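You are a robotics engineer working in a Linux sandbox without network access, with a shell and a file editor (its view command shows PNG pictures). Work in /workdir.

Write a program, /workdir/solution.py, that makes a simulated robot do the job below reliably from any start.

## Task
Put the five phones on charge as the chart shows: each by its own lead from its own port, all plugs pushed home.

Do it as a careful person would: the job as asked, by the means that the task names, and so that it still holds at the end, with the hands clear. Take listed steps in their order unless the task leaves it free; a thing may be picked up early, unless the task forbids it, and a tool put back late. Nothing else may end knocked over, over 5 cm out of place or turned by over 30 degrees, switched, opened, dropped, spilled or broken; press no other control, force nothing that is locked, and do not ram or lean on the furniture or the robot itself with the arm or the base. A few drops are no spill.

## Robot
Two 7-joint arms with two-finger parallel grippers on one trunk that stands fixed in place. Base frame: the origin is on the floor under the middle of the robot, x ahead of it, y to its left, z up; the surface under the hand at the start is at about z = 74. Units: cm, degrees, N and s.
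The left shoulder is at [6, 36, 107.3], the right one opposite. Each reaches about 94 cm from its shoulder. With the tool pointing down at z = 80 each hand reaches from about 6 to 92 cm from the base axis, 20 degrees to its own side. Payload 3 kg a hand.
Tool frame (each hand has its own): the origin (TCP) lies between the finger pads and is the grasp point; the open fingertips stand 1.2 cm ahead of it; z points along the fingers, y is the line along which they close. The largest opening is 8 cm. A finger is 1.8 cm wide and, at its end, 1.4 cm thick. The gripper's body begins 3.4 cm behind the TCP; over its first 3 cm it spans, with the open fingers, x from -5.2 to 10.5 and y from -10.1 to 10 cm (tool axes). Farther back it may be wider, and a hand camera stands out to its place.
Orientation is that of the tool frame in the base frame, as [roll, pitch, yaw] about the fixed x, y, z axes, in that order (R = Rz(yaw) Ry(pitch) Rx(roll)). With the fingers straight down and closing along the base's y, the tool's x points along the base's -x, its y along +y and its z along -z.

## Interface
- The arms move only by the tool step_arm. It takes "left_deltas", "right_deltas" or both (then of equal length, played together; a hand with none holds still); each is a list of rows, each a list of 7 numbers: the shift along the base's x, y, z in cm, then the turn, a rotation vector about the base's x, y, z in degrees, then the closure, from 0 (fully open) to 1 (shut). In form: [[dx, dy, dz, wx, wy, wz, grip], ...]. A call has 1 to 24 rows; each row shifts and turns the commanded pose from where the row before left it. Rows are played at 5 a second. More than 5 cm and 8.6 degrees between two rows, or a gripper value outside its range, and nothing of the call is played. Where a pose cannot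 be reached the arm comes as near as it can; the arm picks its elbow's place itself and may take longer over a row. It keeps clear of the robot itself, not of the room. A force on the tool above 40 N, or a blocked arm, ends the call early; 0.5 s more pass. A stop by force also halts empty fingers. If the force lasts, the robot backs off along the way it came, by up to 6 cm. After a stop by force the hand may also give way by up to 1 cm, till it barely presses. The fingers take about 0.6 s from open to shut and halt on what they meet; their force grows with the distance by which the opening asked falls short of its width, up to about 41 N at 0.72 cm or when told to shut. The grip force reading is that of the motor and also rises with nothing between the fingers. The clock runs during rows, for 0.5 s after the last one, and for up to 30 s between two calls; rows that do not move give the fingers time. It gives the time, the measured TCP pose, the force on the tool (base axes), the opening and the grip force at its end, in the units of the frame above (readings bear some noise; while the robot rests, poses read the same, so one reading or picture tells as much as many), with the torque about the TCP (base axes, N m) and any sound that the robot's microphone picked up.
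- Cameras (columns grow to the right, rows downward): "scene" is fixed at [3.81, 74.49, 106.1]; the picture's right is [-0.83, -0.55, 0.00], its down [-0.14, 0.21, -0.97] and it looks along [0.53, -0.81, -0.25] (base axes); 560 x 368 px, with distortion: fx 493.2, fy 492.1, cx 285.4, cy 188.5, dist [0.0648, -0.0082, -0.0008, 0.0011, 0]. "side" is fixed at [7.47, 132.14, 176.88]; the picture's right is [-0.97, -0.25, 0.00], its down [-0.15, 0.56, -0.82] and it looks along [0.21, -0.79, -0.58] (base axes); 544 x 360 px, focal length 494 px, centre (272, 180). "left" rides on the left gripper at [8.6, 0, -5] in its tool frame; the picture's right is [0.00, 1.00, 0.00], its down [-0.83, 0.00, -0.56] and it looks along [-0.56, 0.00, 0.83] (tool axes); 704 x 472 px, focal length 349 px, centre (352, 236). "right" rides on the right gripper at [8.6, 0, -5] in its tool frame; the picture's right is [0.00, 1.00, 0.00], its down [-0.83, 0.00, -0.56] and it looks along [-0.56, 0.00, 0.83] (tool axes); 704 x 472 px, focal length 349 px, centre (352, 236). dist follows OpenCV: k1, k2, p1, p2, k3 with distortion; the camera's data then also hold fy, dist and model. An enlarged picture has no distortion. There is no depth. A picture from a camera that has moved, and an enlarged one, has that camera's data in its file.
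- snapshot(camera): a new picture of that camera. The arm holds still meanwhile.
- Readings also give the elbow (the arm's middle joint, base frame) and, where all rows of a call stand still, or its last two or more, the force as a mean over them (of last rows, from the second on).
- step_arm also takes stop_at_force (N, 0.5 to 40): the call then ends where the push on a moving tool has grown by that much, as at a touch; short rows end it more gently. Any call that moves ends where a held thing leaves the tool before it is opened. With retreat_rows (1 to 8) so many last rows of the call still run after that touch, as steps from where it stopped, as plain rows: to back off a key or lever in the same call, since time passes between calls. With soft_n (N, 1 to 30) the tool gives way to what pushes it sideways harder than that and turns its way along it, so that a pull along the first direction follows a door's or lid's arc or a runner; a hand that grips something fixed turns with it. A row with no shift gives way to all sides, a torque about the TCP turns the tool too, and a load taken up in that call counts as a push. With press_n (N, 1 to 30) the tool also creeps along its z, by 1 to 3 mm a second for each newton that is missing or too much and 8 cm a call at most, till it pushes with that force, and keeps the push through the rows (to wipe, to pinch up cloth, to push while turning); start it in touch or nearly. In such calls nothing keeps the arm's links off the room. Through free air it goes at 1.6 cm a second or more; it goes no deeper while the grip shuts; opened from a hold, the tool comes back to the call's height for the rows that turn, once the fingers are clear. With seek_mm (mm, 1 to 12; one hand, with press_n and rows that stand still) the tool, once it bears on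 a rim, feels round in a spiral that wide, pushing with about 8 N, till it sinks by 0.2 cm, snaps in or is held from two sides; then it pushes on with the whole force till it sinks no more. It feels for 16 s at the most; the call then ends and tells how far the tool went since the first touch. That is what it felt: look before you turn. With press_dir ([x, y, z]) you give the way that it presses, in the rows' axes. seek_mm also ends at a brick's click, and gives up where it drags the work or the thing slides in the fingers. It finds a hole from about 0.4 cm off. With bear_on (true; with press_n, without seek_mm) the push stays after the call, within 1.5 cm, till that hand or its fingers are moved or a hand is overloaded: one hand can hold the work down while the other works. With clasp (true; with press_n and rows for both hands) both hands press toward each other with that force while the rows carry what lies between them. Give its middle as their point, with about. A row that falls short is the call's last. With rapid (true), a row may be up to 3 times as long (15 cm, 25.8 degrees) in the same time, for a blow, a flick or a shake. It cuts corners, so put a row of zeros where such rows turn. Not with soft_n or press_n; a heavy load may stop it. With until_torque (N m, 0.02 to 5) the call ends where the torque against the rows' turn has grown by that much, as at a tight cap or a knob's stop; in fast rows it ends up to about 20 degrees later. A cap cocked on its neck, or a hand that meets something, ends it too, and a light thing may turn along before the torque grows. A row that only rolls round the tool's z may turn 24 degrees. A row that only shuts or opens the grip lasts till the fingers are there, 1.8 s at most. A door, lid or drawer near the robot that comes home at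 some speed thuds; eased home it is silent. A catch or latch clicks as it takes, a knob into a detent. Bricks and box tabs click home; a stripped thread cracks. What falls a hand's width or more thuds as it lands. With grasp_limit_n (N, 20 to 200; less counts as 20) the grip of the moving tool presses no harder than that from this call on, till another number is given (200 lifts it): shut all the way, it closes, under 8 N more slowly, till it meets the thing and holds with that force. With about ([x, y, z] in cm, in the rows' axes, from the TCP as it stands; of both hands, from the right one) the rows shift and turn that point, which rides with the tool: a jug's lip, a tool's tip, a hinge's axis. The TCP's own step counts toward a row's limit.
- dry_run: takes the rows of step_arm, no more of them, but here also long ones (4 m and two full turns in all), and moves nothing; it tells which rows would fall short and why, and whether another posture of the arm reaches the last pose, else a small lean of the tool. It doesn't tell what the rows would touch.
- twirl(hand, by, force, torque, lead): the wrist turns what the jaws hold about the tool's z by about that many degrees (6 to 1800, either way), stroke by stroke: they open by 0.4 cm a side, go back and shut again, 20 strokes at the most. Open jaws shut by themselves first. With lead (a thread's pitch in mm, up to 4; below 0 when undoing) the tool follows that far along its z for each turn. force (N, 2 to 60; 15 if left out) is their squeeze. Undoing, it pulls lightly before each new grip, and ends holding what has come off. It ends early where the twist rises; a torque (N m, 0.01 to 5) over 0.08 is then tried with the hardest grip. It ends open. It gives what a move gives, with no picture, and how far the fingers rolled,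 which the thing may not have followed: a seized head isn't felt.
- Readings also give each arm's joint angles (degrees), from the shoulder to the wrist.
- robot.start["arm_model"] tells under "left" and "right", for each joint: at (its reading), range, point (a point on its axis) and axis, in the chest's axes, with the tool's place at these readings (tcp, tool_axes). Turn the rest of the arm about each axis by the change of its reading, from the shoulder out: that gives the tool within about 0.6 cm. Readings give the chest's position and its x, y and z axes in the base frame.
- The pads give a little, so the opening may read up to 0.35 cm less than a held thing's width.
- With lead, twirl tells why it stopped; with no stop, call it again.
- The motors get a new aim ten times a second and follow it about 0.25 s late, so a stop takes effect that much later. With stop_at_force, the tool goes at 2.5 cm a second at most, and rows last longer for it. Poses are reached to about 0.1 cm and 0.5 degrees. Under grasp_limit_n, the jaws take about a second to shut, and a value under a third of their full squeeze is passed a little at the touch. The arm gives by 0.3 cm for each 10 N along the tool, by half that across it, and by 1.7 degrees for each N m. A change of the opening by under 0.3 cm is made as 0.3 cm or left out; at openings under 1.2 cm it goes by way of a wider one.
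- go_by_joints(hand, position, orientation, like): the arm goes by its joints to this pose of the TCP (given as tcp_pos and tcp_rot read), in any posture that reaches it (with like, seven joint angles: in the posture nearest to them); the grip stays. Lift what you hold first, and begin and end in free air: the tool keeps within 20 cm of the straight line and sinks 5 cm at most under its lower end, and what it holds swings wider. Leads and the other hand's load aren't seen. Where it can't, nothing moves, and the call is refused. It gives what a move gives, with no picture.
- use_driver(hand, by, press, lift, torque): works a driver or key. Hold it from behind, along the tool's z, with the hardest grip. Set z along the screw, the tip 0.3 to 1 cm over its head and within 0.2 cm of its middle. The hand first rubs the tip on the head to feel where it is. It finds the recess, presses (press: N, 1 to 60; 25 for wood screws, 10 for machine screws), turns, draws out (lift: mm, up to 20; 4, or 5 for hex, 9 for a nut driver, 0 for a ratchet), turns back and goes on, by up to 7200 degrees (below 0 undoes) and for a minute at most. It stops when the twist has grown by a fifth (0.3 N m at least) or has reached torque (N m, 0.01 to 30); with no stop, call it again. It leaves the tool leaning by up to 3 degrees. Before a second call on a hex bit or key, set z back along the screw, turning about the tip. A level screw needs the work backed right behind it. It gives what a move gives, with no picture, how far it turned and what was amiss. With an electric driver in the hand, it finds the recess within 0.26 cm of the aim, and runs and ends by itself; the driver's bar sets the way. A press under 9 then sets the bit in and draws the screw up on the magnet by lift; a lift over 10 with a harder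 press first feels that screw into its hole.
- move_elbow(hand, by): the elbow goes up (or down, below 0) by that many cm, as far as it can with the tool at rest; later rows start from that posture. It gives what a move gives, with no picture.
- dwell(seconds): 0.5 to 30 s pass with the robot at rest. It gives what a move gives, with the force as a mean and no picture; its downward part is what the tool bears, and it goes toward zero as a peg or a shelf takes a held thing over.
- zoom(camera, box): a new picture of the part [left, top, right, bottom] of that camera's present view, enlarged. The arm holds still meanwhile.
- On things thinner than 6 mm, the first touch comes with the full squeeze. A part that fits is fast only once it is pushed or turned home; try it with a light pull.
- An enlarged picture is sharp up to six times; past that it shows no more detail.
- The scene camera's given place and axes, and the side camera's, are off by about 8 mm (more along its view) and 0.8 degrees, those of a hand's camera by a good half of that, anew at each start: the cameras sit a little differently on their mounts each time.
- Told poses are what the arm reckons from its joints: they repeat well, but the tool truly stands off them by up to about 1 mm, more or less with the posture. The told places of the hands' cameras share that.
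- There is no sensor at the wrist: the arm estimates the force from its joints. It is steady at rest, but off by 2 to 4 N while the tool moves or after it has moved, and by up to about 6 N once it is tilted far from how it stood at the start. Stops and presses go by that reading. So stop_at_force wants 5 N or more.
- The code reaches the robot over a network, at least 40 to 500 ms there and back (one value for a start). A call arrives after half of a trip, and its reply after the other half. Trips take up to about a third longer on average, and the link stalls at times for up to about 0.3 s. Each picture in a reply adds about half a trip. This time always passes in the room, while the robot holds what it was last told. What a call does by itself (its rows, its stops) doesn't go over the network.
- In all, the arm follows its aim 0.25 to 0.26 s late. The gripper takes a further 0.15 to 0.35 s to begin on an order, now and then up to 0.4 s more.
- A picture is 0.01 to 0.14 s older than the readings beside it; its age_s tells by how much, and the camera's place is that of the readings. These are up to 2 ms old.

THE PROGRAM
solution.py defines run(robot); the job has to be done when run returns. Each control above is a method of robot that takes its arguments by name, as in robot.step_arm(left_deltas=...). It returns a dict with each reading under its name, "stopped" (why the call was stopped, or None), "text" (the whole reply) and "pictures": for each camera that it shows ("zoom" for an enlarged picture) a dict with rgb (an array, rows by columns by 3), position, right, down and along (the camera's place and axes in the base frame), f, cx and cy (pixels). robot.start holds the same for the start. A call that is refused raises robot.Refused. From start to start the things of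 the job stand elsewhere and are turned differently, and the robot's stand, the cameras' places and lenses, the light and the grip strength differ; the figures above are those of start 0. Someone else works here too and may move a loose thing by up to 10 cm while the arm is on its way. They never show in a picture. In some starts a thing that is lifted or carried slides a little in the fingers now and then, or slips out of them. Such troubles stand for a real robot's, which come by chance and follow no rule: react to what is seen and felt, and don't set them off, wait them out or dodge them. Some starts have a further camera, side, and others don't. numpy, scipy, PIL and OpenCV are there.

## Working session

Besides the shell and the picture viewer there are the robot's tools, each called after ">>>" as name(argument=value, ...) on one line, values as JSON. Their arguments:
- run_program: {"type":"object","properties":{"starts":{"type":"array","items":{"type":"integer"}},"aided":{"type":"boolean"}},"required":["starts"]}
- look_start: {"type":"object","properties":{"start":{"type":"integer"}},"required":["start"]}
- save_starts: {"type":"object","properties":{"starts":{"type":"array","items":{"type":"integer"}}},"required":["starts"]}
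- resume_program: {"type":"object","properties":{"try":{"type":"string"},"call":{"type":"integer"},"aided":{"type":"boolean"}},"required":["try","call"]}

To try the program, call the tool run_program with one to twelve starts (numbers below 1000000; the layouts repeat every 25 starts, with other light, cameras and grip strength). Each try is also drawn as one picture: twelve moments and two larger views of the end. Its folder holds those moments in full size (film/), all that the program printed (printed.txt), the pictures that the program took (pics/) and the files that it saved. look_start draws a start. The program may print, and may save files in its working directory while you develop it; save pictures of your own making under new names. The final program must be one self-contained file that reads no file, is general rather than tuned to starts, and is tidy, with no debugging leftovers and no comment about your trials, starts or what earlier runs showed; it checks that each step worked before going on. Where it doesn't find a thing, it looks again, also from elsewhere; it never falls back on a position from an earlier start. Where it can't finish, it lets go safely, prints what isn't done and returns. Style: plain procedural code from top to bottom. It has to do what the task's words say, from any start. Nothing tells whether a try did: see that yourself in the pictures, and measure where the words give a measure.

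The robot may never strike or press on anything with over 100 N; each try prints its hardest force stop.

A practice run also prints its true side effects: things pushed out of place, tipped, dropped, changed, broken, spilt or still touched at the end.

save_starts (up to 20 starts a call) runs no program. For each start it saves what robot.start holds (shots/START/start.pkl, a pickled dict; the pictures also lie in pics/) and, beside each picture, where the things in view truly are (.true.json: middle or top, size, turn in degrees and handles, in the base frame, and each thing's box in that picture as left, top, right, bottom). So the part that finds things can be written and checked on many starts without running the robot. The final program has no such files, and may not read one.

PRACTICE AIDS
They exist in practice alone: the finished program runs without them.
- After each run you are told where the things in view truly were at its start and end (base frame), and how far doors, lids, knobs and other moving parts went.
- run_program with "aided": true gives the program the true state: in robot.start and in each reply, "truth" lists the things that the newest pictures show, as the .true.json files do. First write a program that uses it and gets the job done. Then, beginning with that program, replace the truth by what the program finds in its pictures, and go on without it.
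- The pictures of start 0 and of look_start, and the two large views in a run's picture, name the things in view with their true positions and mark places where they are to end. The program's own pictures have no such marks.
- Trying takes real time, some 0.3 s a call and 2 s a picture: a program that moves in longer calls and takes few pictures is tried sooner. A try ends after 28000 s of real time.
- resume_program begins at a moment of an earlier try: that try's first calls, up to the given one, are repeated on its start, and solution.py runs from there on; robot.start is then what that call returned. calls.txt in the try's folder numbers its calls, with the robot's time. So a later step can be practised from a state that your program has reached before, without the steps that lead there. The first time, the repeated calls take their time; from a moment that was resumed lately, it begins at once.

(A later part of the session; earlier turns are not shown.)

```bash
cd /workdir && python3 ov.py runs/028_start5201 28,41,55,69,86,104,122,146,163,181,199,246,270,294 2; grep -v "socket\|  aim\|fit" runs/028_start5201/log.txt | sed -n 4,62p | cut -c1-210; R=runs/028_start5201; python3 pk.py view/b.png 3 0.55 $R/p274_left.pkl $R/p279_left.pkl $R/p284_left.pkl
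```

```text
[28 33] overview seated 0 p(-9,19,90,1.8) p(-6,-33,-90,1.4) w(-21,-11,-84,1.4) g(-23,19,90,1.6) g(-22,-34,-87,1.4) b(-2,32,95,1.4) o(-15,24,90,1.6) o(-13,-28,-90,1.4) w(-25,42,96,1.2) | 
[28 33] DRAG blue flat [  0.09 -21.3    0.6 ]
[28 33]    rough ('left', 'hook', array([-1.06, 21.22,  0.  ]), 42.6)
[32 43]    hold ('left', 'hook', array([-0.97, 20.73,  0.  ]), 42.1)
[35 50]    lower [-0.97 20.73  1.31  0.   24.    0.  ] left 0.19
[36 50]       touch stopped in row 7 (left hand): the force 
[41 59] overview seated 0 p(-9,19,90,1.8) p(-6,-33,-88,1.4) w(-21,-11,-84,1.4) g(-23,19,90,1.6) g(-22,-34,-90,1.4) b(-2,32,82,1.4) o(-15,24,90,1.6) o(-13,-28,-90,1.4) w(-25,42,94,1.2) | 
[41 59] DRAG blue flat [  0.09 -21.3    0.6 ]
[41 59]    rough ('left', 'hook', array([-1.56, 13.51,  0.  ]), 34.9)
[45 68]    hold ('left', 'hook', array([-1.6 , 14.09,  0.  ]), 35.5)
[48 73]       STOPPED stopped in row 5 (left hand): the force on the tool passed its limit at 40 N (the readings ['drag_cable', 'lower'] [1.6, 1.2, -0.4] [1.3, -0.6, 0.4]
[48 75]    lower [-1.6  14.09  1.3   0.   22.    0.  ] left 0.19
[50 80]       STOPPED stopped in row 12 (left hand): the force on the tool passed its limit at 40 N (the reading ['next_step', 'drag_cable'] [1.0, 0.4, -0.8] [0.7, -0.4, 0.6]
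[55 90] overview seated 0 w(-21,-11,-84,1.4) p(-6,-33,-88,1.4) g(-23,19,90,1.6) p(-9,19,90,1.6) b(-3,31,74,1.4) g(-22,-34,-90,1.4) o(-15,24,90,1.6) o(-13,-28,-90,1.4) w(-25,42,96,1.2) | 
[55 90] DRAG blue flat [ -0.01 -20.5    0.6 ]
[55 90]    rough ('right', 'hook', array([-1.86, -5.71,  0.  ]), 15.2)
[59 100]    hold ('right', 'hook', array([-1.54, -6.01,  0.  ]), 14.8)
[62 107]    lower [-1.54 -6.01  1.3   0.   22.    0.  ] left 0.21
[69 121] overview seated 0 b(-2,-25,-45,1.6) p(-9,19,90,1.8) p(-6,-33,-87,1.4) w(-21,-11,-84,1.4) b(-4,24,85,1.4) g(-23,19,90,1.6) g(-22,-34,-90,1.4) o(-15,24,90,1.6) o(-13,-28,-90,1.2) w(-25,42,95,1.2) | 
[69 121] DRAG blue flat [ -1.88 -25.5    0.6 ]
[69 121]    rough ('right', 'pinch', array([ -4.44, -23.  , -49.35]), 3.6)
[73 130]    hold ('right', 'pinch', array([ -3.92, -23.43, -44.52]), 2.9)
[76 137]    lower [ -3.92 -23.43   1.05 -44.52   0.     0.  ] left 0.21
[78 139]    width 0.33
[78 139]    place [-18.01 -20.5    0.6 ]
[86 156] overview seated 0 b(-19,-21,-64,1.6) p(-9,19,90,1.8) p(-6,-33,-87,1.4) g(-23,19,90,1.6) b(-4,25,88,1.4) g(-22,-34,-90,1.4) o(-15,24,90,1.6) o(-13,-28,-87,1.2) w(-25,42,95,1.2) w(-21,-11,-90,1.0) | bF1.
[86 156] TURN ('green', 'flat') left try 1 True
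[94 174]    lower [-23.44  18.33   1.3   90.     0.     0.  ] left 0.16
[95 179]    width 1.71
[96 179]       STOPPED stopped in row 1 (left hand): the force on the tool passed its limit at 46 N (the readings ['grip_plug', 'set_opening'] [-0.7, 0.1, -0.7] [-0.7, -1.5, 1.9]
[97 181]       STOPPED stopped in row 1 (left hand): the force on the tool passed its limit at 40 N (the readings ['pick_up', 'grip_plug'] [0.4, 0.1, -0.9] [1.3, -0.8, 3.5]
[98 184]    width 0.15
[98 184]    held None 37.2
[104 191] overview seated 0 b(-19,-21,-64,1.6) p(-9,19,90,1.8) p(-6,-33,-87,1.4) b(-4,25,90,1.4) g(-22,-34,-87,1.4) o(-13,-28,-87,1.4) o(-15,24,90,1.6) w(-25,42,96,1.2) w(-21,-11,-90,1.0) | bF1.3
[104 191] DRAG green flat [-23.91  17.6    0.6 ]
[104 191]    rough ('left', 'pinch', array([-23.02,  11.17, -88.92]), 6.5)
[108 201]    hold ('left', 'pinch', array([-22.94,  10.75,  89.11]), 6.9)
[112 212]    lower [-22.94  10.75   1.05  89.11   0.     0.  ] left 0.23
[114 214]    width 0.33
[114 214]    place [-20.01  17.     0.6 ]
[122 232] overview seated 0 b(-19,-23,-84,1.6) p(-9,19,90,1.8) w(-19,-12,-100,1.4) p(-6,-33,-87,1.4) b(-4,25,88,1.4) g(-22,-34,-90,1.4) o(-15,24,90,1.6) w(-25,39,93,1.2) o(-13,-28,-87,1.2) g(-18,18,95,1.4) | 
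[122 232] TURN ('green', 'flat') left try 3 True
[130 251]    lower [-18.17  17.69   1.3   97.     0.     0.  ] left -0.01
[131 252]    width 1.5
[132 252]    held (array([ 0.19,  0.02, -0.86, -0.5 ]), -0.21) 37.1
[139 268]    push 20 True [ 0.95 -0.03  0.04] 1.48
[146 276] overview seated 1 b(-19,-23,-90,1.6) w(-11,9,-67,1.6) p(-6,-33,-87,1.4) p(-9,19,90,1.6) b(-4,25,90,1.4) g(-22,-39,-85,1.4) w(-8,15,-114,1.2) o(-13,-28,-87,1.4) | wO1.6
[146 276] DRAG orange flat [-12.81 -29.4    0.6 ]
[146 276]    rough ('right', 'pinch', array([-13.62, -25.4 , -86.23]), 4.1)
[150 287]    hold ('right', 'pinch', array([-13.6 , -25.05, -86.08]), 4.4)
[154 294]    lower [-13.6  -25.05   1.05 -86.08   0.     0.  ] left 0.19
[156 295]       STOPPED stopped in row 1 (right hand): the held thing left the tool; the commanded pose is now the ['drag_cable', 'set_opening'] [-1.1, 0.1, -1.5] [-0.3, -1.3, 1.7]
[156 297]    width 0.15
[156 297]    place [-12.01 -26.     0.6 ]
[163 310] overview seated 1 b(-20,-22,-79,1.6) w(-11,9,-68,1.6) p(-6,-33,-86,1.4) p(-9,19,90,1.6) b(-4,25,90,1.4) w(-8,15,-113,1.2) g(-22,-39,-84,1.4) o(-12,-27,-60,1.2) | wO1.6
[163 310] DRAG orange flat [-18.01 -14.5    0.6 ]
[163 310]    rough ('right', 'pinch', array([-17.68, -15.54, -74.75]), 1.1)
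[167 320]    hold ('right', 'pinch', array([-17.64, -15.3 , -75.37]), 1.0)
[171 327]    lower [-17.64 -15.3    1.05 -75.37   0.     0.  ] left 0.21
```

View /workdir/view/a.png

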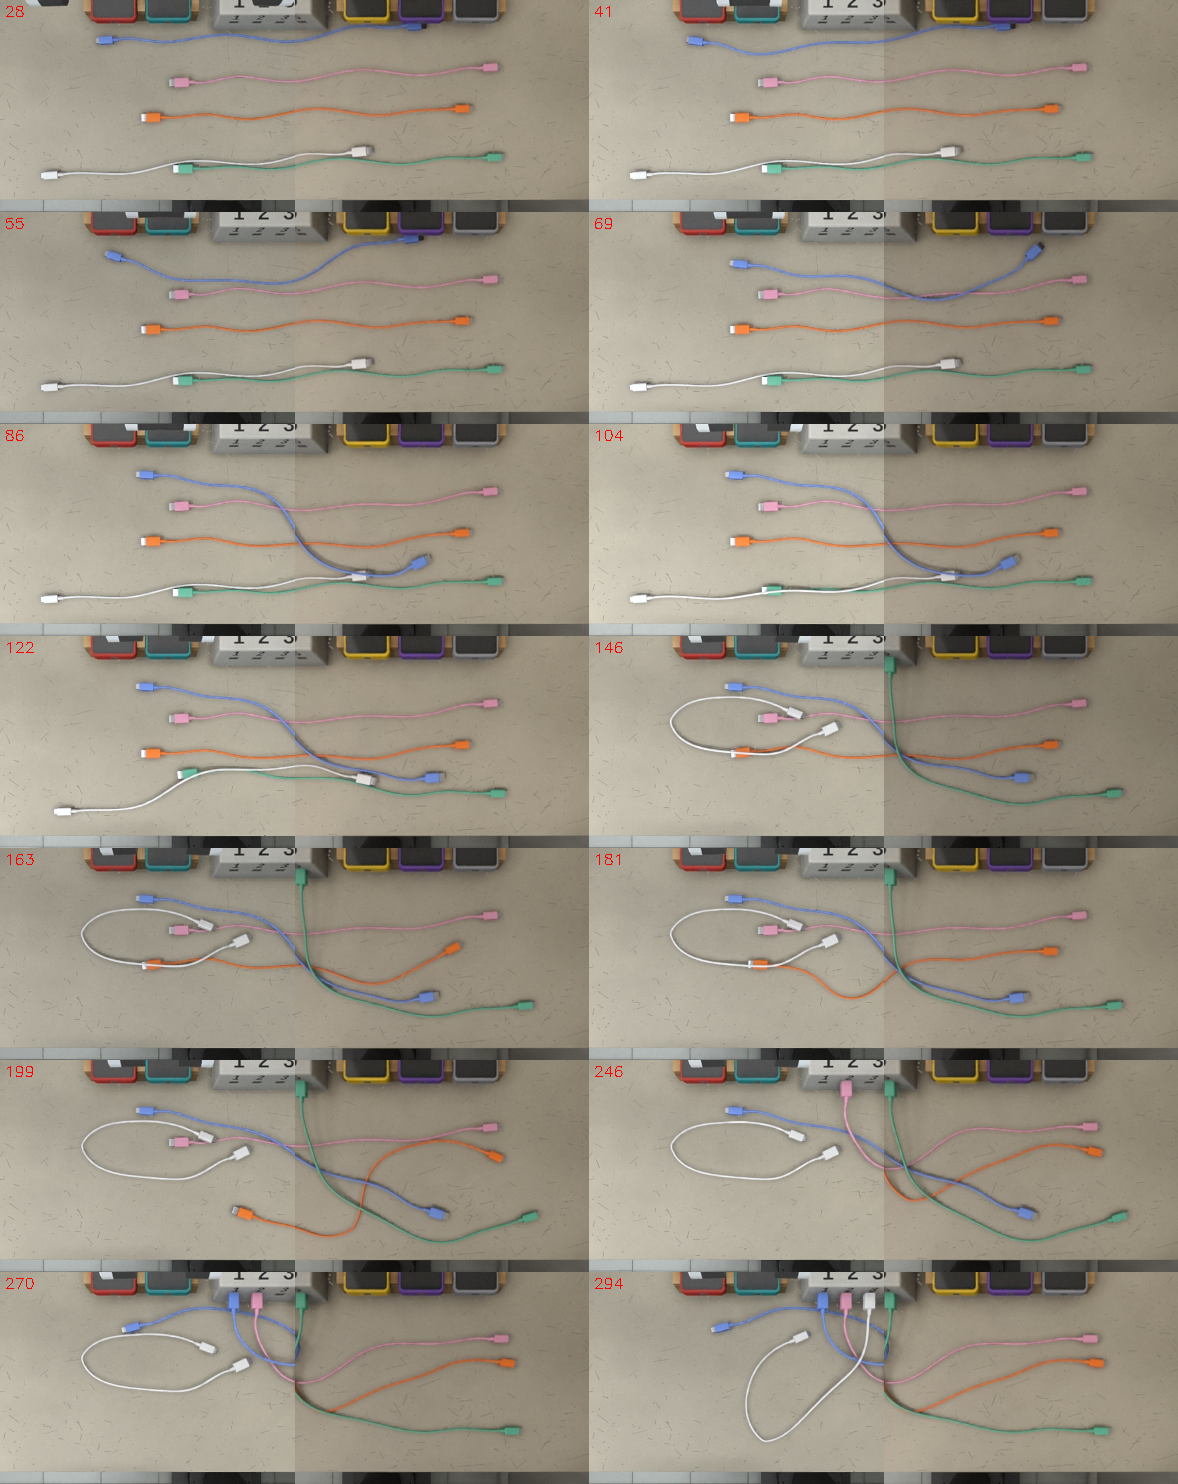

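View /workdir/view/b.png

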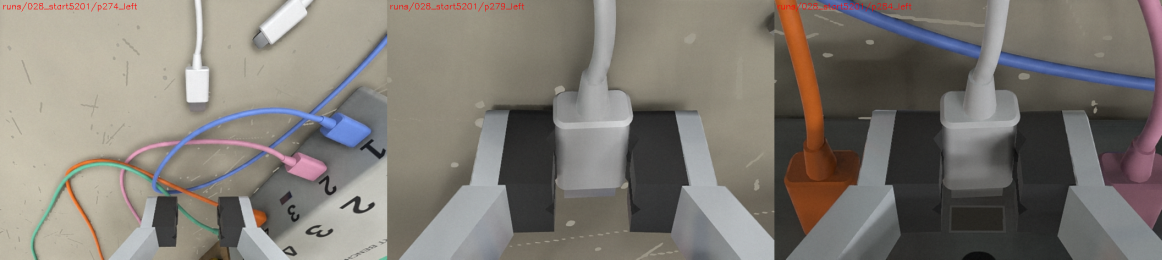

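```bash
cd /workdir && python3 - <<'EOF'
from ed import sub, subfn
G='src/g_run.py'
subfn(G,'stray_point','''
def stray_point(job, view, lead, plugs):
    """Where a plug that doesn't show will be: where its lead leaves the open table, or else where that is thickest."""
    share = view.shares[lead].astype(np.float32)
    own = cv2.blur(share, (3, 3)) > 0.55
    for end in ((lead, kind) for kind in PLUGS):
        if end in job.seated or end in plugs:
            own &= np.linalg.norm(view.points - (plugs[end].place if end in plugs else job.sockets[end]), axis=2) > 9
    if not own.any():
        return None
    points, thick = view.points[own], cv2.GaussianBlur(share, (0, 0), 0.5 / view.step)[own]
    out = np.max([points[:, 0] - job.front, job.edge - points[:, 0], np.abs(points[:, 1] - job.middle) - 54], axis=0)
    return points[np.argmax(out if out.max() > -2.5 and thick.max() < 0.5 else thick + 0.02 * np.maximum(out, -8))]
''')
sub(G,'near = stray_point(job, view, end[0])','near = stray_point(job, view, end[0], plugs)')
sub(G,'else stray_point(job, view, end[0])','else stray_point(job, view, end[0], plugs)')
EOF
cat > t10.py <<'EOF'
# offline: stray points against truth
import glob,pickle,numpy as np,sys,time,re
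exec(''.join(open(f).read() for f in sorted(glob.glob('src/*.py'))))
from multiprocessing import Pool
cv2.setNumThreads(1)
np.set_printoptions(precision=1,suppress=True)
def one(a):
    D,n=a; out=[]
    job=SimpleNamespace(**pickle.load(open(f'{D}/s{n:03d}.pkl','rb')))
    rel=lambda p: np.array(p[:2])-[job.front,job.middle]
    pics=[pickle.load(open(f'{D}/p{n-1:03d}_left.pkl','rb')),pickle.load(open(f'{D}/p{n:03d}_right.pkl','rb'))]
    view = top_view(job, pics, [job.edge, job.middle - 54], [job.front + 3, job.middle + 54], 0.1); view.plugs = find_plugs(view)
    plugs=loose_plugs(job,view); T={**pics[0]['truth'],**pics[1]['truth']}
    for end in job.sockets:
        t=T.get(f'{end[0]} {end[1]} plug')
        if end not in job.seated and end not in plugs and t:
            s=stray_point(job,view,end[0],plugs); th=cv2.GaussianBlur(view.shares[end[0]].astype(np.float32),(0,0),5)
            other=T.get(f"{end[0]} {'oval' if end[1]=='flat' else 'flat'} plug")
            d=min(np.linalg.norm(s[:2]-q['centre'][:2]) for q in (t,other) if q) if s is not None else -1
            out.append(f"{D[5:]} {n} {end} true {rel(t['centre'])} got {s is not None and rel(s)} d {d:.1f} thick {float(read_map(view,th,np.array([t['centre']]))[0]):.2f} {float(read_map(view,th,s[None])[0]) if s is not None else 0:.2f}"+(' BAD' if d>5 else ''))
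    return out
todo=[]
for D in sorted(glob.glob('runs/02[678]_*')):
    try: L=open(D+'/log.txt').read().split('\n')
    except: continue
    for l in L:
        if 'overview' in l:
            k=int(re.search(r'seated (\d+)',l).group(1))
            if k+len(re.findall(r'[a-z]\(',l))<10: todo.append((D,int(l[1:].split()[0])))
print(len(todo))
with Pool(2) as p: R=sum(p.map(one,todo),[])
print(len(R),sum('BAD' in r for r in R)); open('t10.txt','w').write('\n'.join(R))
EOF
time python3 t10.py; grep BAD t10.txt | head -50
```

```text
53
54 25
026_start2810 28 ('pink', 'oval') true [  1.  -20.8] got [ -0.4 -14. ] d 7.0 thick 0.02 0.18 BAD
026_start3301 28 ('blue', 'flat') true [  0.8 -20.3] got [ 0.1 -7.3] d 13.0 thick 0.02 0.24 BAD
027_start1515 28 ('blue', 'flat') true [  0.4 -34.2] got [ -0.7 -18.4] d 15.8 thick 0.00 0.19 BAD
027_start1515 43 ('blue', 'flat') true [  1.6 -38.3] got [ -0.7 -27.8] d 10.8 thick 0.00 0.16 BAD
027_start3200 28 ('pink', 'oval') true [ -0.6 -26. ] got [-0.3 -7.3] d 18.7 thick 0.00 0.19 BAD
027_start3200 32 ('pink', 'oval') true [ -0.6 -26. ] got [-0.3 -7. ] d 19.0 thick 0.00 0.20 BAD
027_start3200 36 ('pink', 'oval') true [ -0.6 -26. ] got [-0.3 -6.9] d 19.1 thick 0.00 0.19 BAD
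027_start3200 40 ('pink', 'oval') true [ -0.6 -26. ] got [-0.3 -7.1] d 18.9 thick 0.00 0.21 BAD
027_start3200 44 ('pink', 'oval') true [ -0.6 -26. ] got [-0.3 -7.1] d 18.9 thick 0.00 0.20 BAD
027_start3200 48 ('pink', 'oval') true [ -0.6 -26. ] got [-0.3 -7. ] d 19.0 thick 0.00 0.20 BAD
027_start3200 52 ('pink', 'oval') true [ -0.6 -26. ] got [-0.3 -7. ] d 19.0 thick 0.00 0.20 BAD
027_start3200 56 ('pink', 'oval') true [ -0.6 -26. ] got [-0.3 -7. ] d 19.0 thick 0.00 0.20 BAD
027_start3200 60 ('pink', 'oval') true [ -0.6 -26. ] got [-0.3 -7.1] d 18.9 thick 0.00 0.20 BAD
027_start3200 64 ('pink', 'oval') true [ -0.6 -26. ] got [-0.3 -7. ] d 19.0 thick 0.00 0.20 BAD
027_start3200 68 ('pink', 'oval') true [ -0.6 -26. ] got [-0.3 -7. ] d 19.0 thick 0.00 0.20 BAD
027_start3200 92 ('pink', 'oval') true [ -0.6 -26. ] got [-0.3 -7.9] d 18.1 thick 0.00 0.27 BAD
027_start3200 119 ('pink', 'oval') true [ -0.6 -26. ] got [-0.3 -7.8] d 18.2 thick 0.00 0.27 BAD
027_start3200 123 ('pink', 'oval') true [ -0.6 -26. ] got [-0.3 -7.7] d 18.3 thick 0.00 0.26 BAD
027_start3200 127 ('pink', 'oval') true [ -0.6 -26. ] got [-0.3 -7.6] d 18.4 thick 0.00 0.24 BAD
027_start3200 131 ('pink', 'oval') true [ -0.6 -26. ] got [-0.3 -7.7] d 18.3 thick 0.00 0.26 BAD
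027_start3200 135 ('pink', 'oval') true [ -0.6 -26. ] got [-0.3 -7.6] d 18.4 thick 0.00 0.24 BAD
027_start4116 28 ('orange', 'flat') true [ 0.5 19. ] got [-1.2  9.8] d 9.3 thick 0.00 0.20 BAD
027_start4116 41 ('orange', 'flat') true [ 0.1 18.2] got [-2.7 12. ] d 6.8 thick 0.00 0.23 BAD
027_start4710 28 ('pink', 'oval') true [  0.9 -20.7] got [ -0.1 -14.8] d 6.0 thick 0.00 0.18 BAD
028_start5000 28 ('pink', 'oval') true [ -0.7 -25.8] got [-0.4 -6.7] d 19.1 thick 0.25 0.22 BAD
real	1m6.902s
user	1m43.825s
sys	0m1.255s
```

```bash
cd /workdir && python3 - <<'EOF'
from ed import sub
sub('src/g_run.py','np.argmax(out if out.max() > -2.5 and thick.max() < 0.5 else thick + 0.02 * np.maximum(out, -8))','np.argmax(out if out.max() > -3 and thick.max() < 0.5 else thick)')
EOF
python3 t10.py; cat > exp7.py <<'EOF'
_work=work
def work(job):
    for end,hand,by in ((('blue','oval'),'left',2.5),(('green','oval'),'right',5.5)):
        pose=pose_at(job.sockets[end]+[-1.5,0,0.85])
        approach(job,hand,raised(pose,TABLE+9),2.1); move(job,hand,pose,pace=0.5,stop_at_force=10)
        say('width',set_opening(job,hand,0.0))
        shift(job,hand,[-by,0,0],0.2,stop_at_force=8)
        let_go(job,hand)
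    _work(job)
EOF
python3 build.py resume runs/028_start5506 264 exp7.py
```

```text
53
54 26
1526 lines
```

>>> resume_program(try="runs/028_start5506", call=264, aided=true)

```text
start 5506: the program ran to its end; ended at 650 s after 139 calls; force stops 0; side effects: none; picture: runs/029_start5506/film.png
truly, at the start (base frame, cm): blue charging lead middle [42.7, 2.9, 74.3]; blue flat plug middle [45.9, -22.8, 74.5], turned 178.0 degrees; blue oval plug middle [40.0, 28.8, 74.4], turned 6.0 degrees; pink charging lead middle [47.1, -7.0, 74.2]; pink flat plug middle [50.8, 19.0, 74.4], turned -7.0 degrees; pink oval plug middle [43.7, -32.9, 74.4], turned 174.0 degrees; white charging lead middle [45.3, 10.0, 74.3]; white flat plug middle [50.4, -15.6, 74.4], turned -176.0 degrees; white oval plug middle [39.8, 35.6, 74.4], turned 12.0 degrees; orange charging lead middle [44.7, -0.4, 74.3]; orange flat plug middle [51.1, 25.1, 74.4], turned -14.0 degrees; orange oval plug middle [38.4, -25.8, 74.5], turned 168.0 degrees; green charging lead middle [38.2, -17.7, 74.2]; green flat plug middle [31.5, 7.7, 74.4], turned 15.0 degrees; green oval plug middle [45.1, -43.0, 74.4], turned -165.0 degrees; purple cased phone middle [63.8, -23.3, 77.2], turned -90.0 degrees
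truly, at the end (base frame, cm): blue charging lead middle [43.8, 9.1, 75.5]; blue flat plug middle [55.3, 9.7, 77.2], turned -90.0 degrees; blue oval plug middle [54.7, 19.9, 77.2], turned -90.0 degrees; pink charging lead middle [43.6, -4.3, 75.1]; pink flat plug middle [55.3, 6.1, 77.2], turned -90.0 degrees; pink oval plug middle [55.2, -14.9, 77.2], turned -90.0 degrees; white charging lead middle [44.2, 12.2, 75.3]; white flat plug middle [55.3, 2.5, 77.2], turned -90.0 degrees; white oval plug middle [55.2, 28.4, 77.2], turned -90.0 degrees; orange charging lead middle [45.5, -12.7, 75.8]; orange flat plug middle [55.3, -1.1, 77.2], turned -90.0 degrees; orange oval plug middle [55.2, -31.7, 77.2], turned -90.0 degrees; green charging lead middle [42.9, -10.8, 75.4]; green flat plug middle [55.3, -4.7, 77.2], turned -90.0 degrees; green oval plug middle [54.5, -23.2, 77.3], turned -93.0 degrees; teal cased phone middle [63.3, 19.9, 77.2], turned -90.0 degrees
seated 10 turns 10 t 649.4 real 387
```

```bash
cd /workdir && cut -c1-200 runs/029_start5506/log.txt | head -50; python3 - <<'EOF'
import glob,pickle,numpy as np
exec(''.join(open(f).read() for f in sorted(glob.glob('src/*.py'))))
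np.set_printoptions(precision=2,suppress=True)
D='runs/029_start5506'
for s in sorted(glob.glob(D+'/s???.pkl')):
    n=int(s[-7:-4]); job=SimpleNamespace(**pickle.load(open(s,'rb')))
    pics=[pickle.load(open(f'{D}/p{n-1:03d}_left.pkl','rb')),pickle.load(open(f'{D}/p{n:03d}_right.pkl','rb'))]
    T={**pics[0]['truth'],**pics[1]['truth']}
    print(n,{k:(v-job.resting[k])[:2] for k,v in find_phones(pics).items() if k in('teal','purple')},[(k[:6],t['centre'],t.get('yaw',t.get('turn'))) for k,t in T.items() if 'phone' in k or k in('green oval plug','blue oval plug')])
EOF
python3 ov.py runs/029_start5506 all 3
```

```text
[270 406]    width 1.17
[270 406] width 1.17
[278 422]    width 1.17
[278 422] width 1.17
[286 435] overview seated 8 g(-7,-22,0,1.2) b(-3,22,3,1.2) | gO1.6
[286 435] PUSHBACK purple 5.9
[298 458] overview seated 8 g(-7,-22,0,1.2) b(-3,22,2,1.2) | gO1.4
[298 458] PUSHBACK purple 5.9
[310 480] overview seated 8 g(-6,-22,0,1.2) b(-3,22,3,1.2) | gO1.5
[310 480] PUSHBACK purple 5.9
[322 502] overview seated 8 g(-6,-22,0,1.2) b(-4,22,4,1.2) g(-1,24,90,0.8) | gO1.4
[322 502] PUSHBACK purple 5.7
[334 524] overview seated 8 g(-6,-22,0,1.2) b(-3,22,2,1.2) | gO1.5
[334 524] PUSHBACK purple 5.8
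[346 546] overview seated 8 g(-6,-22,0,1.2) | gO1.2
[346 546] PUSHBACK purple 5.5
[358 568] overview seated 8 w(-1,-19,-180,1.8) g(-6,-22,0,1.4) b(-3,22,2,1.2) g(-1,24,90,0.8) g(-1,19,-90,0.8) | 
[358 568] PUSHBACK purple 5.4
[370 591] overview seated 9 b(-4,22,5,1.2) g(-1,24,90,0.8) | 
[370 591] PUSHBACK purple 0.9
[381 610] overview seated 9 b(-3,22,4,1.2) | 
[381 610] PUSHBACK teal 2.4
[392 630] overview seated 9 b(-2,22,0,1.4) | 
[392 630] PUSHBACK teal 1.8
[403 649] overview seated 10  | 
286 {'teal': array([-2.4,  0. ]), 'purple': array([-5.9,  0. ])} [('blue o', [52.8, 19.9, 77.2], -90.0), ('green ', [49.7, -23.2, 75.2], -91.0), ('purple', [58.1, -23.2, 77.2], -90.0)]
298 {'teal': array([-2.4,  0. ]), 'purple': array([-5.9,  0. ])} [('blue o', [52.8, 19.9, 77.2], -90.0), ('green ', [49.8, -23.2, 75.0], -91.0), ('purple', [58.2, -23.2, 77.2], -90.0)]
310 {'teal': array([-2.4,  0. ]), 'purple': array([-5.9,  0. ])} [('blue o', [52.8, 19.9, 77.2], -90.0), ('green ', [49.8, -23.2, 74.8], -91.0), ('purple', [58.2, -23.3, 77.2], -90.0)]
322 {'teal': array([-2.5,  0. ]), 'purple': array([-5.7,  0. ])} [('blue o', [52.8, 19.9, 77.2], -90.0), ('green ', [49.8, -23.2, 75.2], -91.0), ('purple', [58.3, -23.3, 77.3], -90.0)]
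334 {'teal': array([-2.4,  0. ]), 'purple': array([-5.8,  0. ])} [('blue o', [52.8, 19.9, 77.2], -90.0), ('green ', [49.9, -23.2, 74.8], -91.0), ('purple', [58.3, -23.3, 77.3], -90.0)]
346 {'teal': array([-2.4,  0. ]), 'purple': array([-5.5,  0. ])} [('blue o', [52.8, 19.9, 77.2], -90.0), ('green ', [49.8, -23.2, 75.7], -92.0), ('purple', [58.5, -23.3, 77.3], -90.0)]
358 {'teal': array([-2.4,  0. ]), 'purple': array([-5.4,  0. ])} [('blue o', [52.8, 19.9, 77.2], -90.0), ('green ', [49.8, -23.2, 76.0], -92.0), ('purple', [58.6, -23.2, 77.3], -90.0)]
370 {'teal': array([-2.4,  0. ]), 'purple': array([-0.9,  0. ])} [('blue o', [52.8, 19.9, 77.2], -90.0), ('green ', [54.0, -23.2, 77.3], -93.0), ('teal c', [61.4, 19.9, 77.2], -90.0)]
381 {'teal': array([-2.4,  0. ]), 'purple': array([-0.5,  0. ])} [('blue o', [52.8, 19.9, 77.2], -90.0), ('green ', [54.5, -23.2, 77.3], -93.0), ('teal c', [61.4, 19.9, 77.2], -90.0)]
392 {'teal': array([-1.8,  0. ]), 'purple': array([-0.5,  0. ])} [('blue o', [53.4, 19.9, 77.2], -90.0), ('green ', [54.5, -23.2, 77.3], -93.0), ('teal c', [62.0, 19.9, 77.2], -90.0)]
403 {'teal': array([-0.5,  0. ]), 'purple': array([-0.5,  0. ])} [('blue o', [54.7, 19.9, 77.2], -90.0), ('green ', [54.5, -23.2, 77.3], -93.0), ('teal c', [63.3, 19.9, 77.2], -90.0)]
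```

View /workdir/view/a.png

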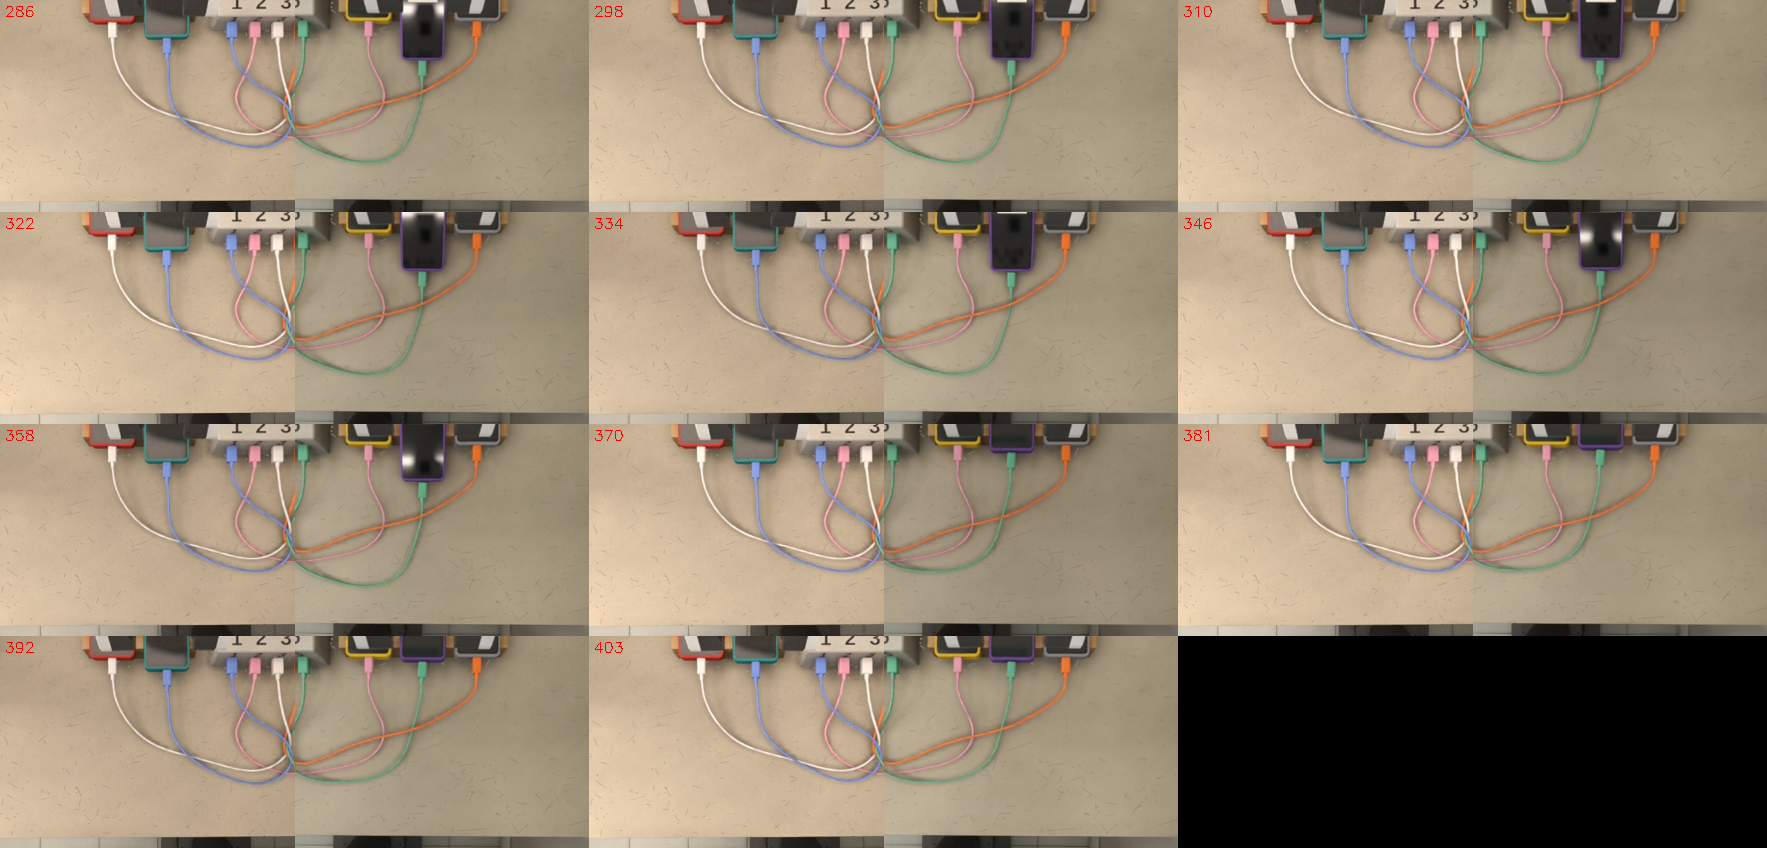

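```bash
cd /workdir && python3 - <<'EOF'
from ed import sub, subfn
F='src/f_handle.py'; G='src/g_run.py'
sub(F,'home = pose_at(job.phones[name] + [-0.9, 0, 0.5])','home = pose_at(job.phones[name] + [-0.9, 0, -0.7])')
sub(F,'move(job, hand, home + [0.3, 0, 0, 0, 0, 0], pace=0.2, stop_at_force=12)','move(job, hand, home + [0.8, 0, 0, 0, 0, 0], pace=0.2, stop_at_force=15)')
sub(F,'''    if end[1] == "oval":
        cost += 3 * np.max([cover_risk(job, other, points) * (other != end and other[1] == "oval"
                                                               and (other in job.seated or rank(job, other) < rank(job, end)))
                            for other in job.sockets], axis=0)
''','''    earlier = [other for other in job.sockets if other != end and other[1] == end[1] == "oval"
               and (other in job.seated or rank(job, other) < rank(job, end))]
    if earlier:
        cost += 3 * np.max([cover_risk(job, other, points) for other in earlier], axis=0)
''')
sub(F,'''    seen = [one for one in close.plugs if one.lead == lead and np.linalg.norm(one.place - plug.place) < 2] if close else []
''','''    seen = [one for one in (close.plugs if close else [])
            if one.lead == lead and np.linalg.norm(one.place - plug.place) < 2]
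''')
sub(G,'''    risks = {end: {other: cover_risk(job, end, plugs[other].place) for other in rivals if other != end and other in plugs}
             for end in rivals}
''','''    risks = {end: {other: cover_risk(job, end, plugs[other].place)
                   for other in rivals if other != end and other in plugs} for end in rivals}
''')
sub(G,'''                          closure={}, mount={}, phones={}, ports=None, chart=None, sockets={}, seated=set(),
                          snapped=set(), tries=Counter(), hemmed_in=None, missed=[], pushed_back=0,
                          drops={hand: [] for hand in HANDS})''','''                          closure={}, mount={}, phones={}, resting={}, ports=None, chart=None, sockets={},
                          seated=set(), snapped=set(), tries=Counter(), hemmed_in=None, missed=[], pushed_back=0,
                          drops={hand: [] for hand in HANDS})''')
sub(G,'''def new_job(robot):
''','''def new_job(robot):
    """What is known about the robot and the bench; a lead's end is named (colour, "flat" or "oval")."""
''')
sub(G,'''def work(job):
''','''def work(job):
    """Looks at the table and takes one step, again and again, till every plug is in or has been given up."""
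''')
EOF
python3 build.py final && awk 'length>120{print FILENAME": "FNR": "length}' solution.py; python3 - <<'EOF'
import ast,re
s=open('/workdir/solution.py').read(); t=ast.parse(s)
names=[n.name for n in t.body if isinstance(n,ast.FunctionDef)]+[x.id for n in t.body if isinstance(n,ast.Assign) for tg in n.targets for x in ast.walk(tg) if isinstance(x,ast.Name)]
print([n for n in names if len(re.findall(r'\b'+n+r'\b',s))<2])
for f in t.body:
    if isinstance(f,ast.FunctionDef):
        used={x.id for x in ast.walk(f) if isinstance(x,ast.Name) and isinstance(x.ctx,ast.Load)}
        un=[a.arg for a in f.args.args if a.arg not in used]+[x.id for x in ast.walk(f) if isinstance(x,ast.Name) and isinstance(x.ctx,ast.Store) and x.id not in used and x.id!='_']
        if un: print(f.name,un)
print(re.findall(r'\n\n\n\n',s), s.count('\n'))
EOF
grep -n "^# ---" -B2 solution.py | head -40
```

```text
1421 lines
[]
['\n\n\n\n'] 1420
52-
53-
54:# ---------------------------------------------------------------- geometry
--
135-
136-
137:# ---------------------------------------------------------------- moving and looking
--
252-    return [job.robot.zoom(camera=hand, box=[int(value) for value in box])["pictures"]["zoom"] for box in boxes]
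253-
254:# ---------------------------------------------------------------- cameras, phones, charger and chart
--
423-
424-
425:# ---------------------------------------------------------------- leads on the table
--
554-
555-
556:# ---------------------------------------------------------------- a plug in the fingers
--
627-
628-
629:# ---------------------------------------------------------------- getting to know the bench
--
773-
774-
775:# ---------------------------------------------------------------- planning a hold
--
988-
989-
990:# ---------------------------------------------------------------- handling
--
1289-
1290-
1291:# ---------------------------------------------------------------- the job
```

```bash
cd /workdir && ls && wc -l src/* solution.py && cat build.py && grep -n -B3 -A1 '^# ----' solution.py
```

```text
an1.py
an2.py
an3.py
an4.py
an5.py
an6.py
an7.py
an8.py
an9.py
base.py
build.py
dev.py
ds1.pkl
ds1.py
e1.py
e2.py
ed.py
exp1.py
exp2.py
exp3.py
exp4.py
exp5.py
exp6.py
exp7.py
geo.py
ih0.py
ih1.py
ih2.py
ih3.py
lay.py
log.txt
mont.py
ov.py
ov0.py
pics
pk.py
runs
shots
solution.py
spy.py
src
src_v018
src_v020
src_v024
src_v027
src_v028
st1.py
st2.py
start0
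sumry.py
t1.py
t10.py
t10.txt
t2.py
t3.py
t4.py
t7.py
t8.py
t9.py
tr.py
view
   134 src/a_head.py
   118 src/b_motion.py
   170 src/c_fixed.py
   131 src/d_leads.py
    73 src/d_plug_in_hand.py
   146 src/e_survey.py
   516 src/f_handle.py
   132 src/g_run.py
  1420 solution.py
  2840 total
import sys,glob,ast,builtins
src=''.join(open(f).read() for f in sorted(glob.glob('/workdir/src/*.py')))
mode=sys.argv[1] if len(sys.argv)>1 else 'dev'
if mode!='final':
    src+=open('/workdir/dev.py').read()
    if mode=='resume':
        D,n=sys.argv[2],int(sys.argv[3]); src+=f"RESUME=({n},{open(f'{D}/s{n:03d}.pkl','rb').read()!r})\n"
    else: src+='RESUME=None\n'
    if sys.argv[-1].startswith('exp'): src+=open(sys.argv[-1]).read()
open('/workdir/solution.py','w').write(src)
import symtable
g={}; exec(compile(src.replace("open('log.txt','w')","None"),'s','exec'),g)
def walk(t):
    for s in t.get_symbols():
        if s.is_global() and s.is_referenced() and s.get_name() not in g and not hasattr(builtins,s.get_name()): print('undefined',s.get_name(),'in',t.get_name())
    for c in t.get_children(): walk(c)
walk(symtable.symtable(src,'s','exec')); print(len(src.split('\n')),'lines')
51-               "purple": (-0.55, 0.30, 0.67), "grey": (-0.13, -0.06, 0.17)}
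52-
53-
54:# ---------------------------------------------------------------- geometry
55-
--
134-    return np.nanmedian(sample(pic["rgb"], project(pic, strip)).reshape(-1, 3), axis=0)
135-
136-
137:# ---------------------------------------------------------------- moving and looking
138-
--
251-             for middle in (-0.42, 0.42)]
252-    return [job.robot.zoom(camera=hand, box=[int(value) for value in box])["pictures"]["zoom"] for box in boxes]
253-
254:# ---------------------------------------------------------------- cameras, phones, charger and chart
255-
--
422-
423-
424-
425:# ---------------------------------------------------------------- leads on the table
426-
--
553-    return sorted(plugs, key=lambda plug: -plug.score)
554-
555-
556:# ---------------------------------------------------------------- a plug in the fingers
557-
--
626-    return best
627-
628-
629:# ---------------------------------------------------------------- getting to know the bench
630-
--
772-    return np.mean(lead_shares(tones(body, np.median(table, axis=0)))[end[0]] > 0.4)
773-
774-
775:# ---------------------------------------------------------------- planning a hold
776-
--
987-                 and any(within_reach(job, one, pose_at(place), 3.0) for one in takers)), places[0])
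988-
989-
990:# ---------------------------------------------------------------- handling
991-
--
1288-    return lay_down(job, hand, place, outward if hold.forward else np.sign(hold.pose[3] or 1) * 100)
1289-
1290-
1291:# ---------------------------------------------------------------- the job
1292-
```

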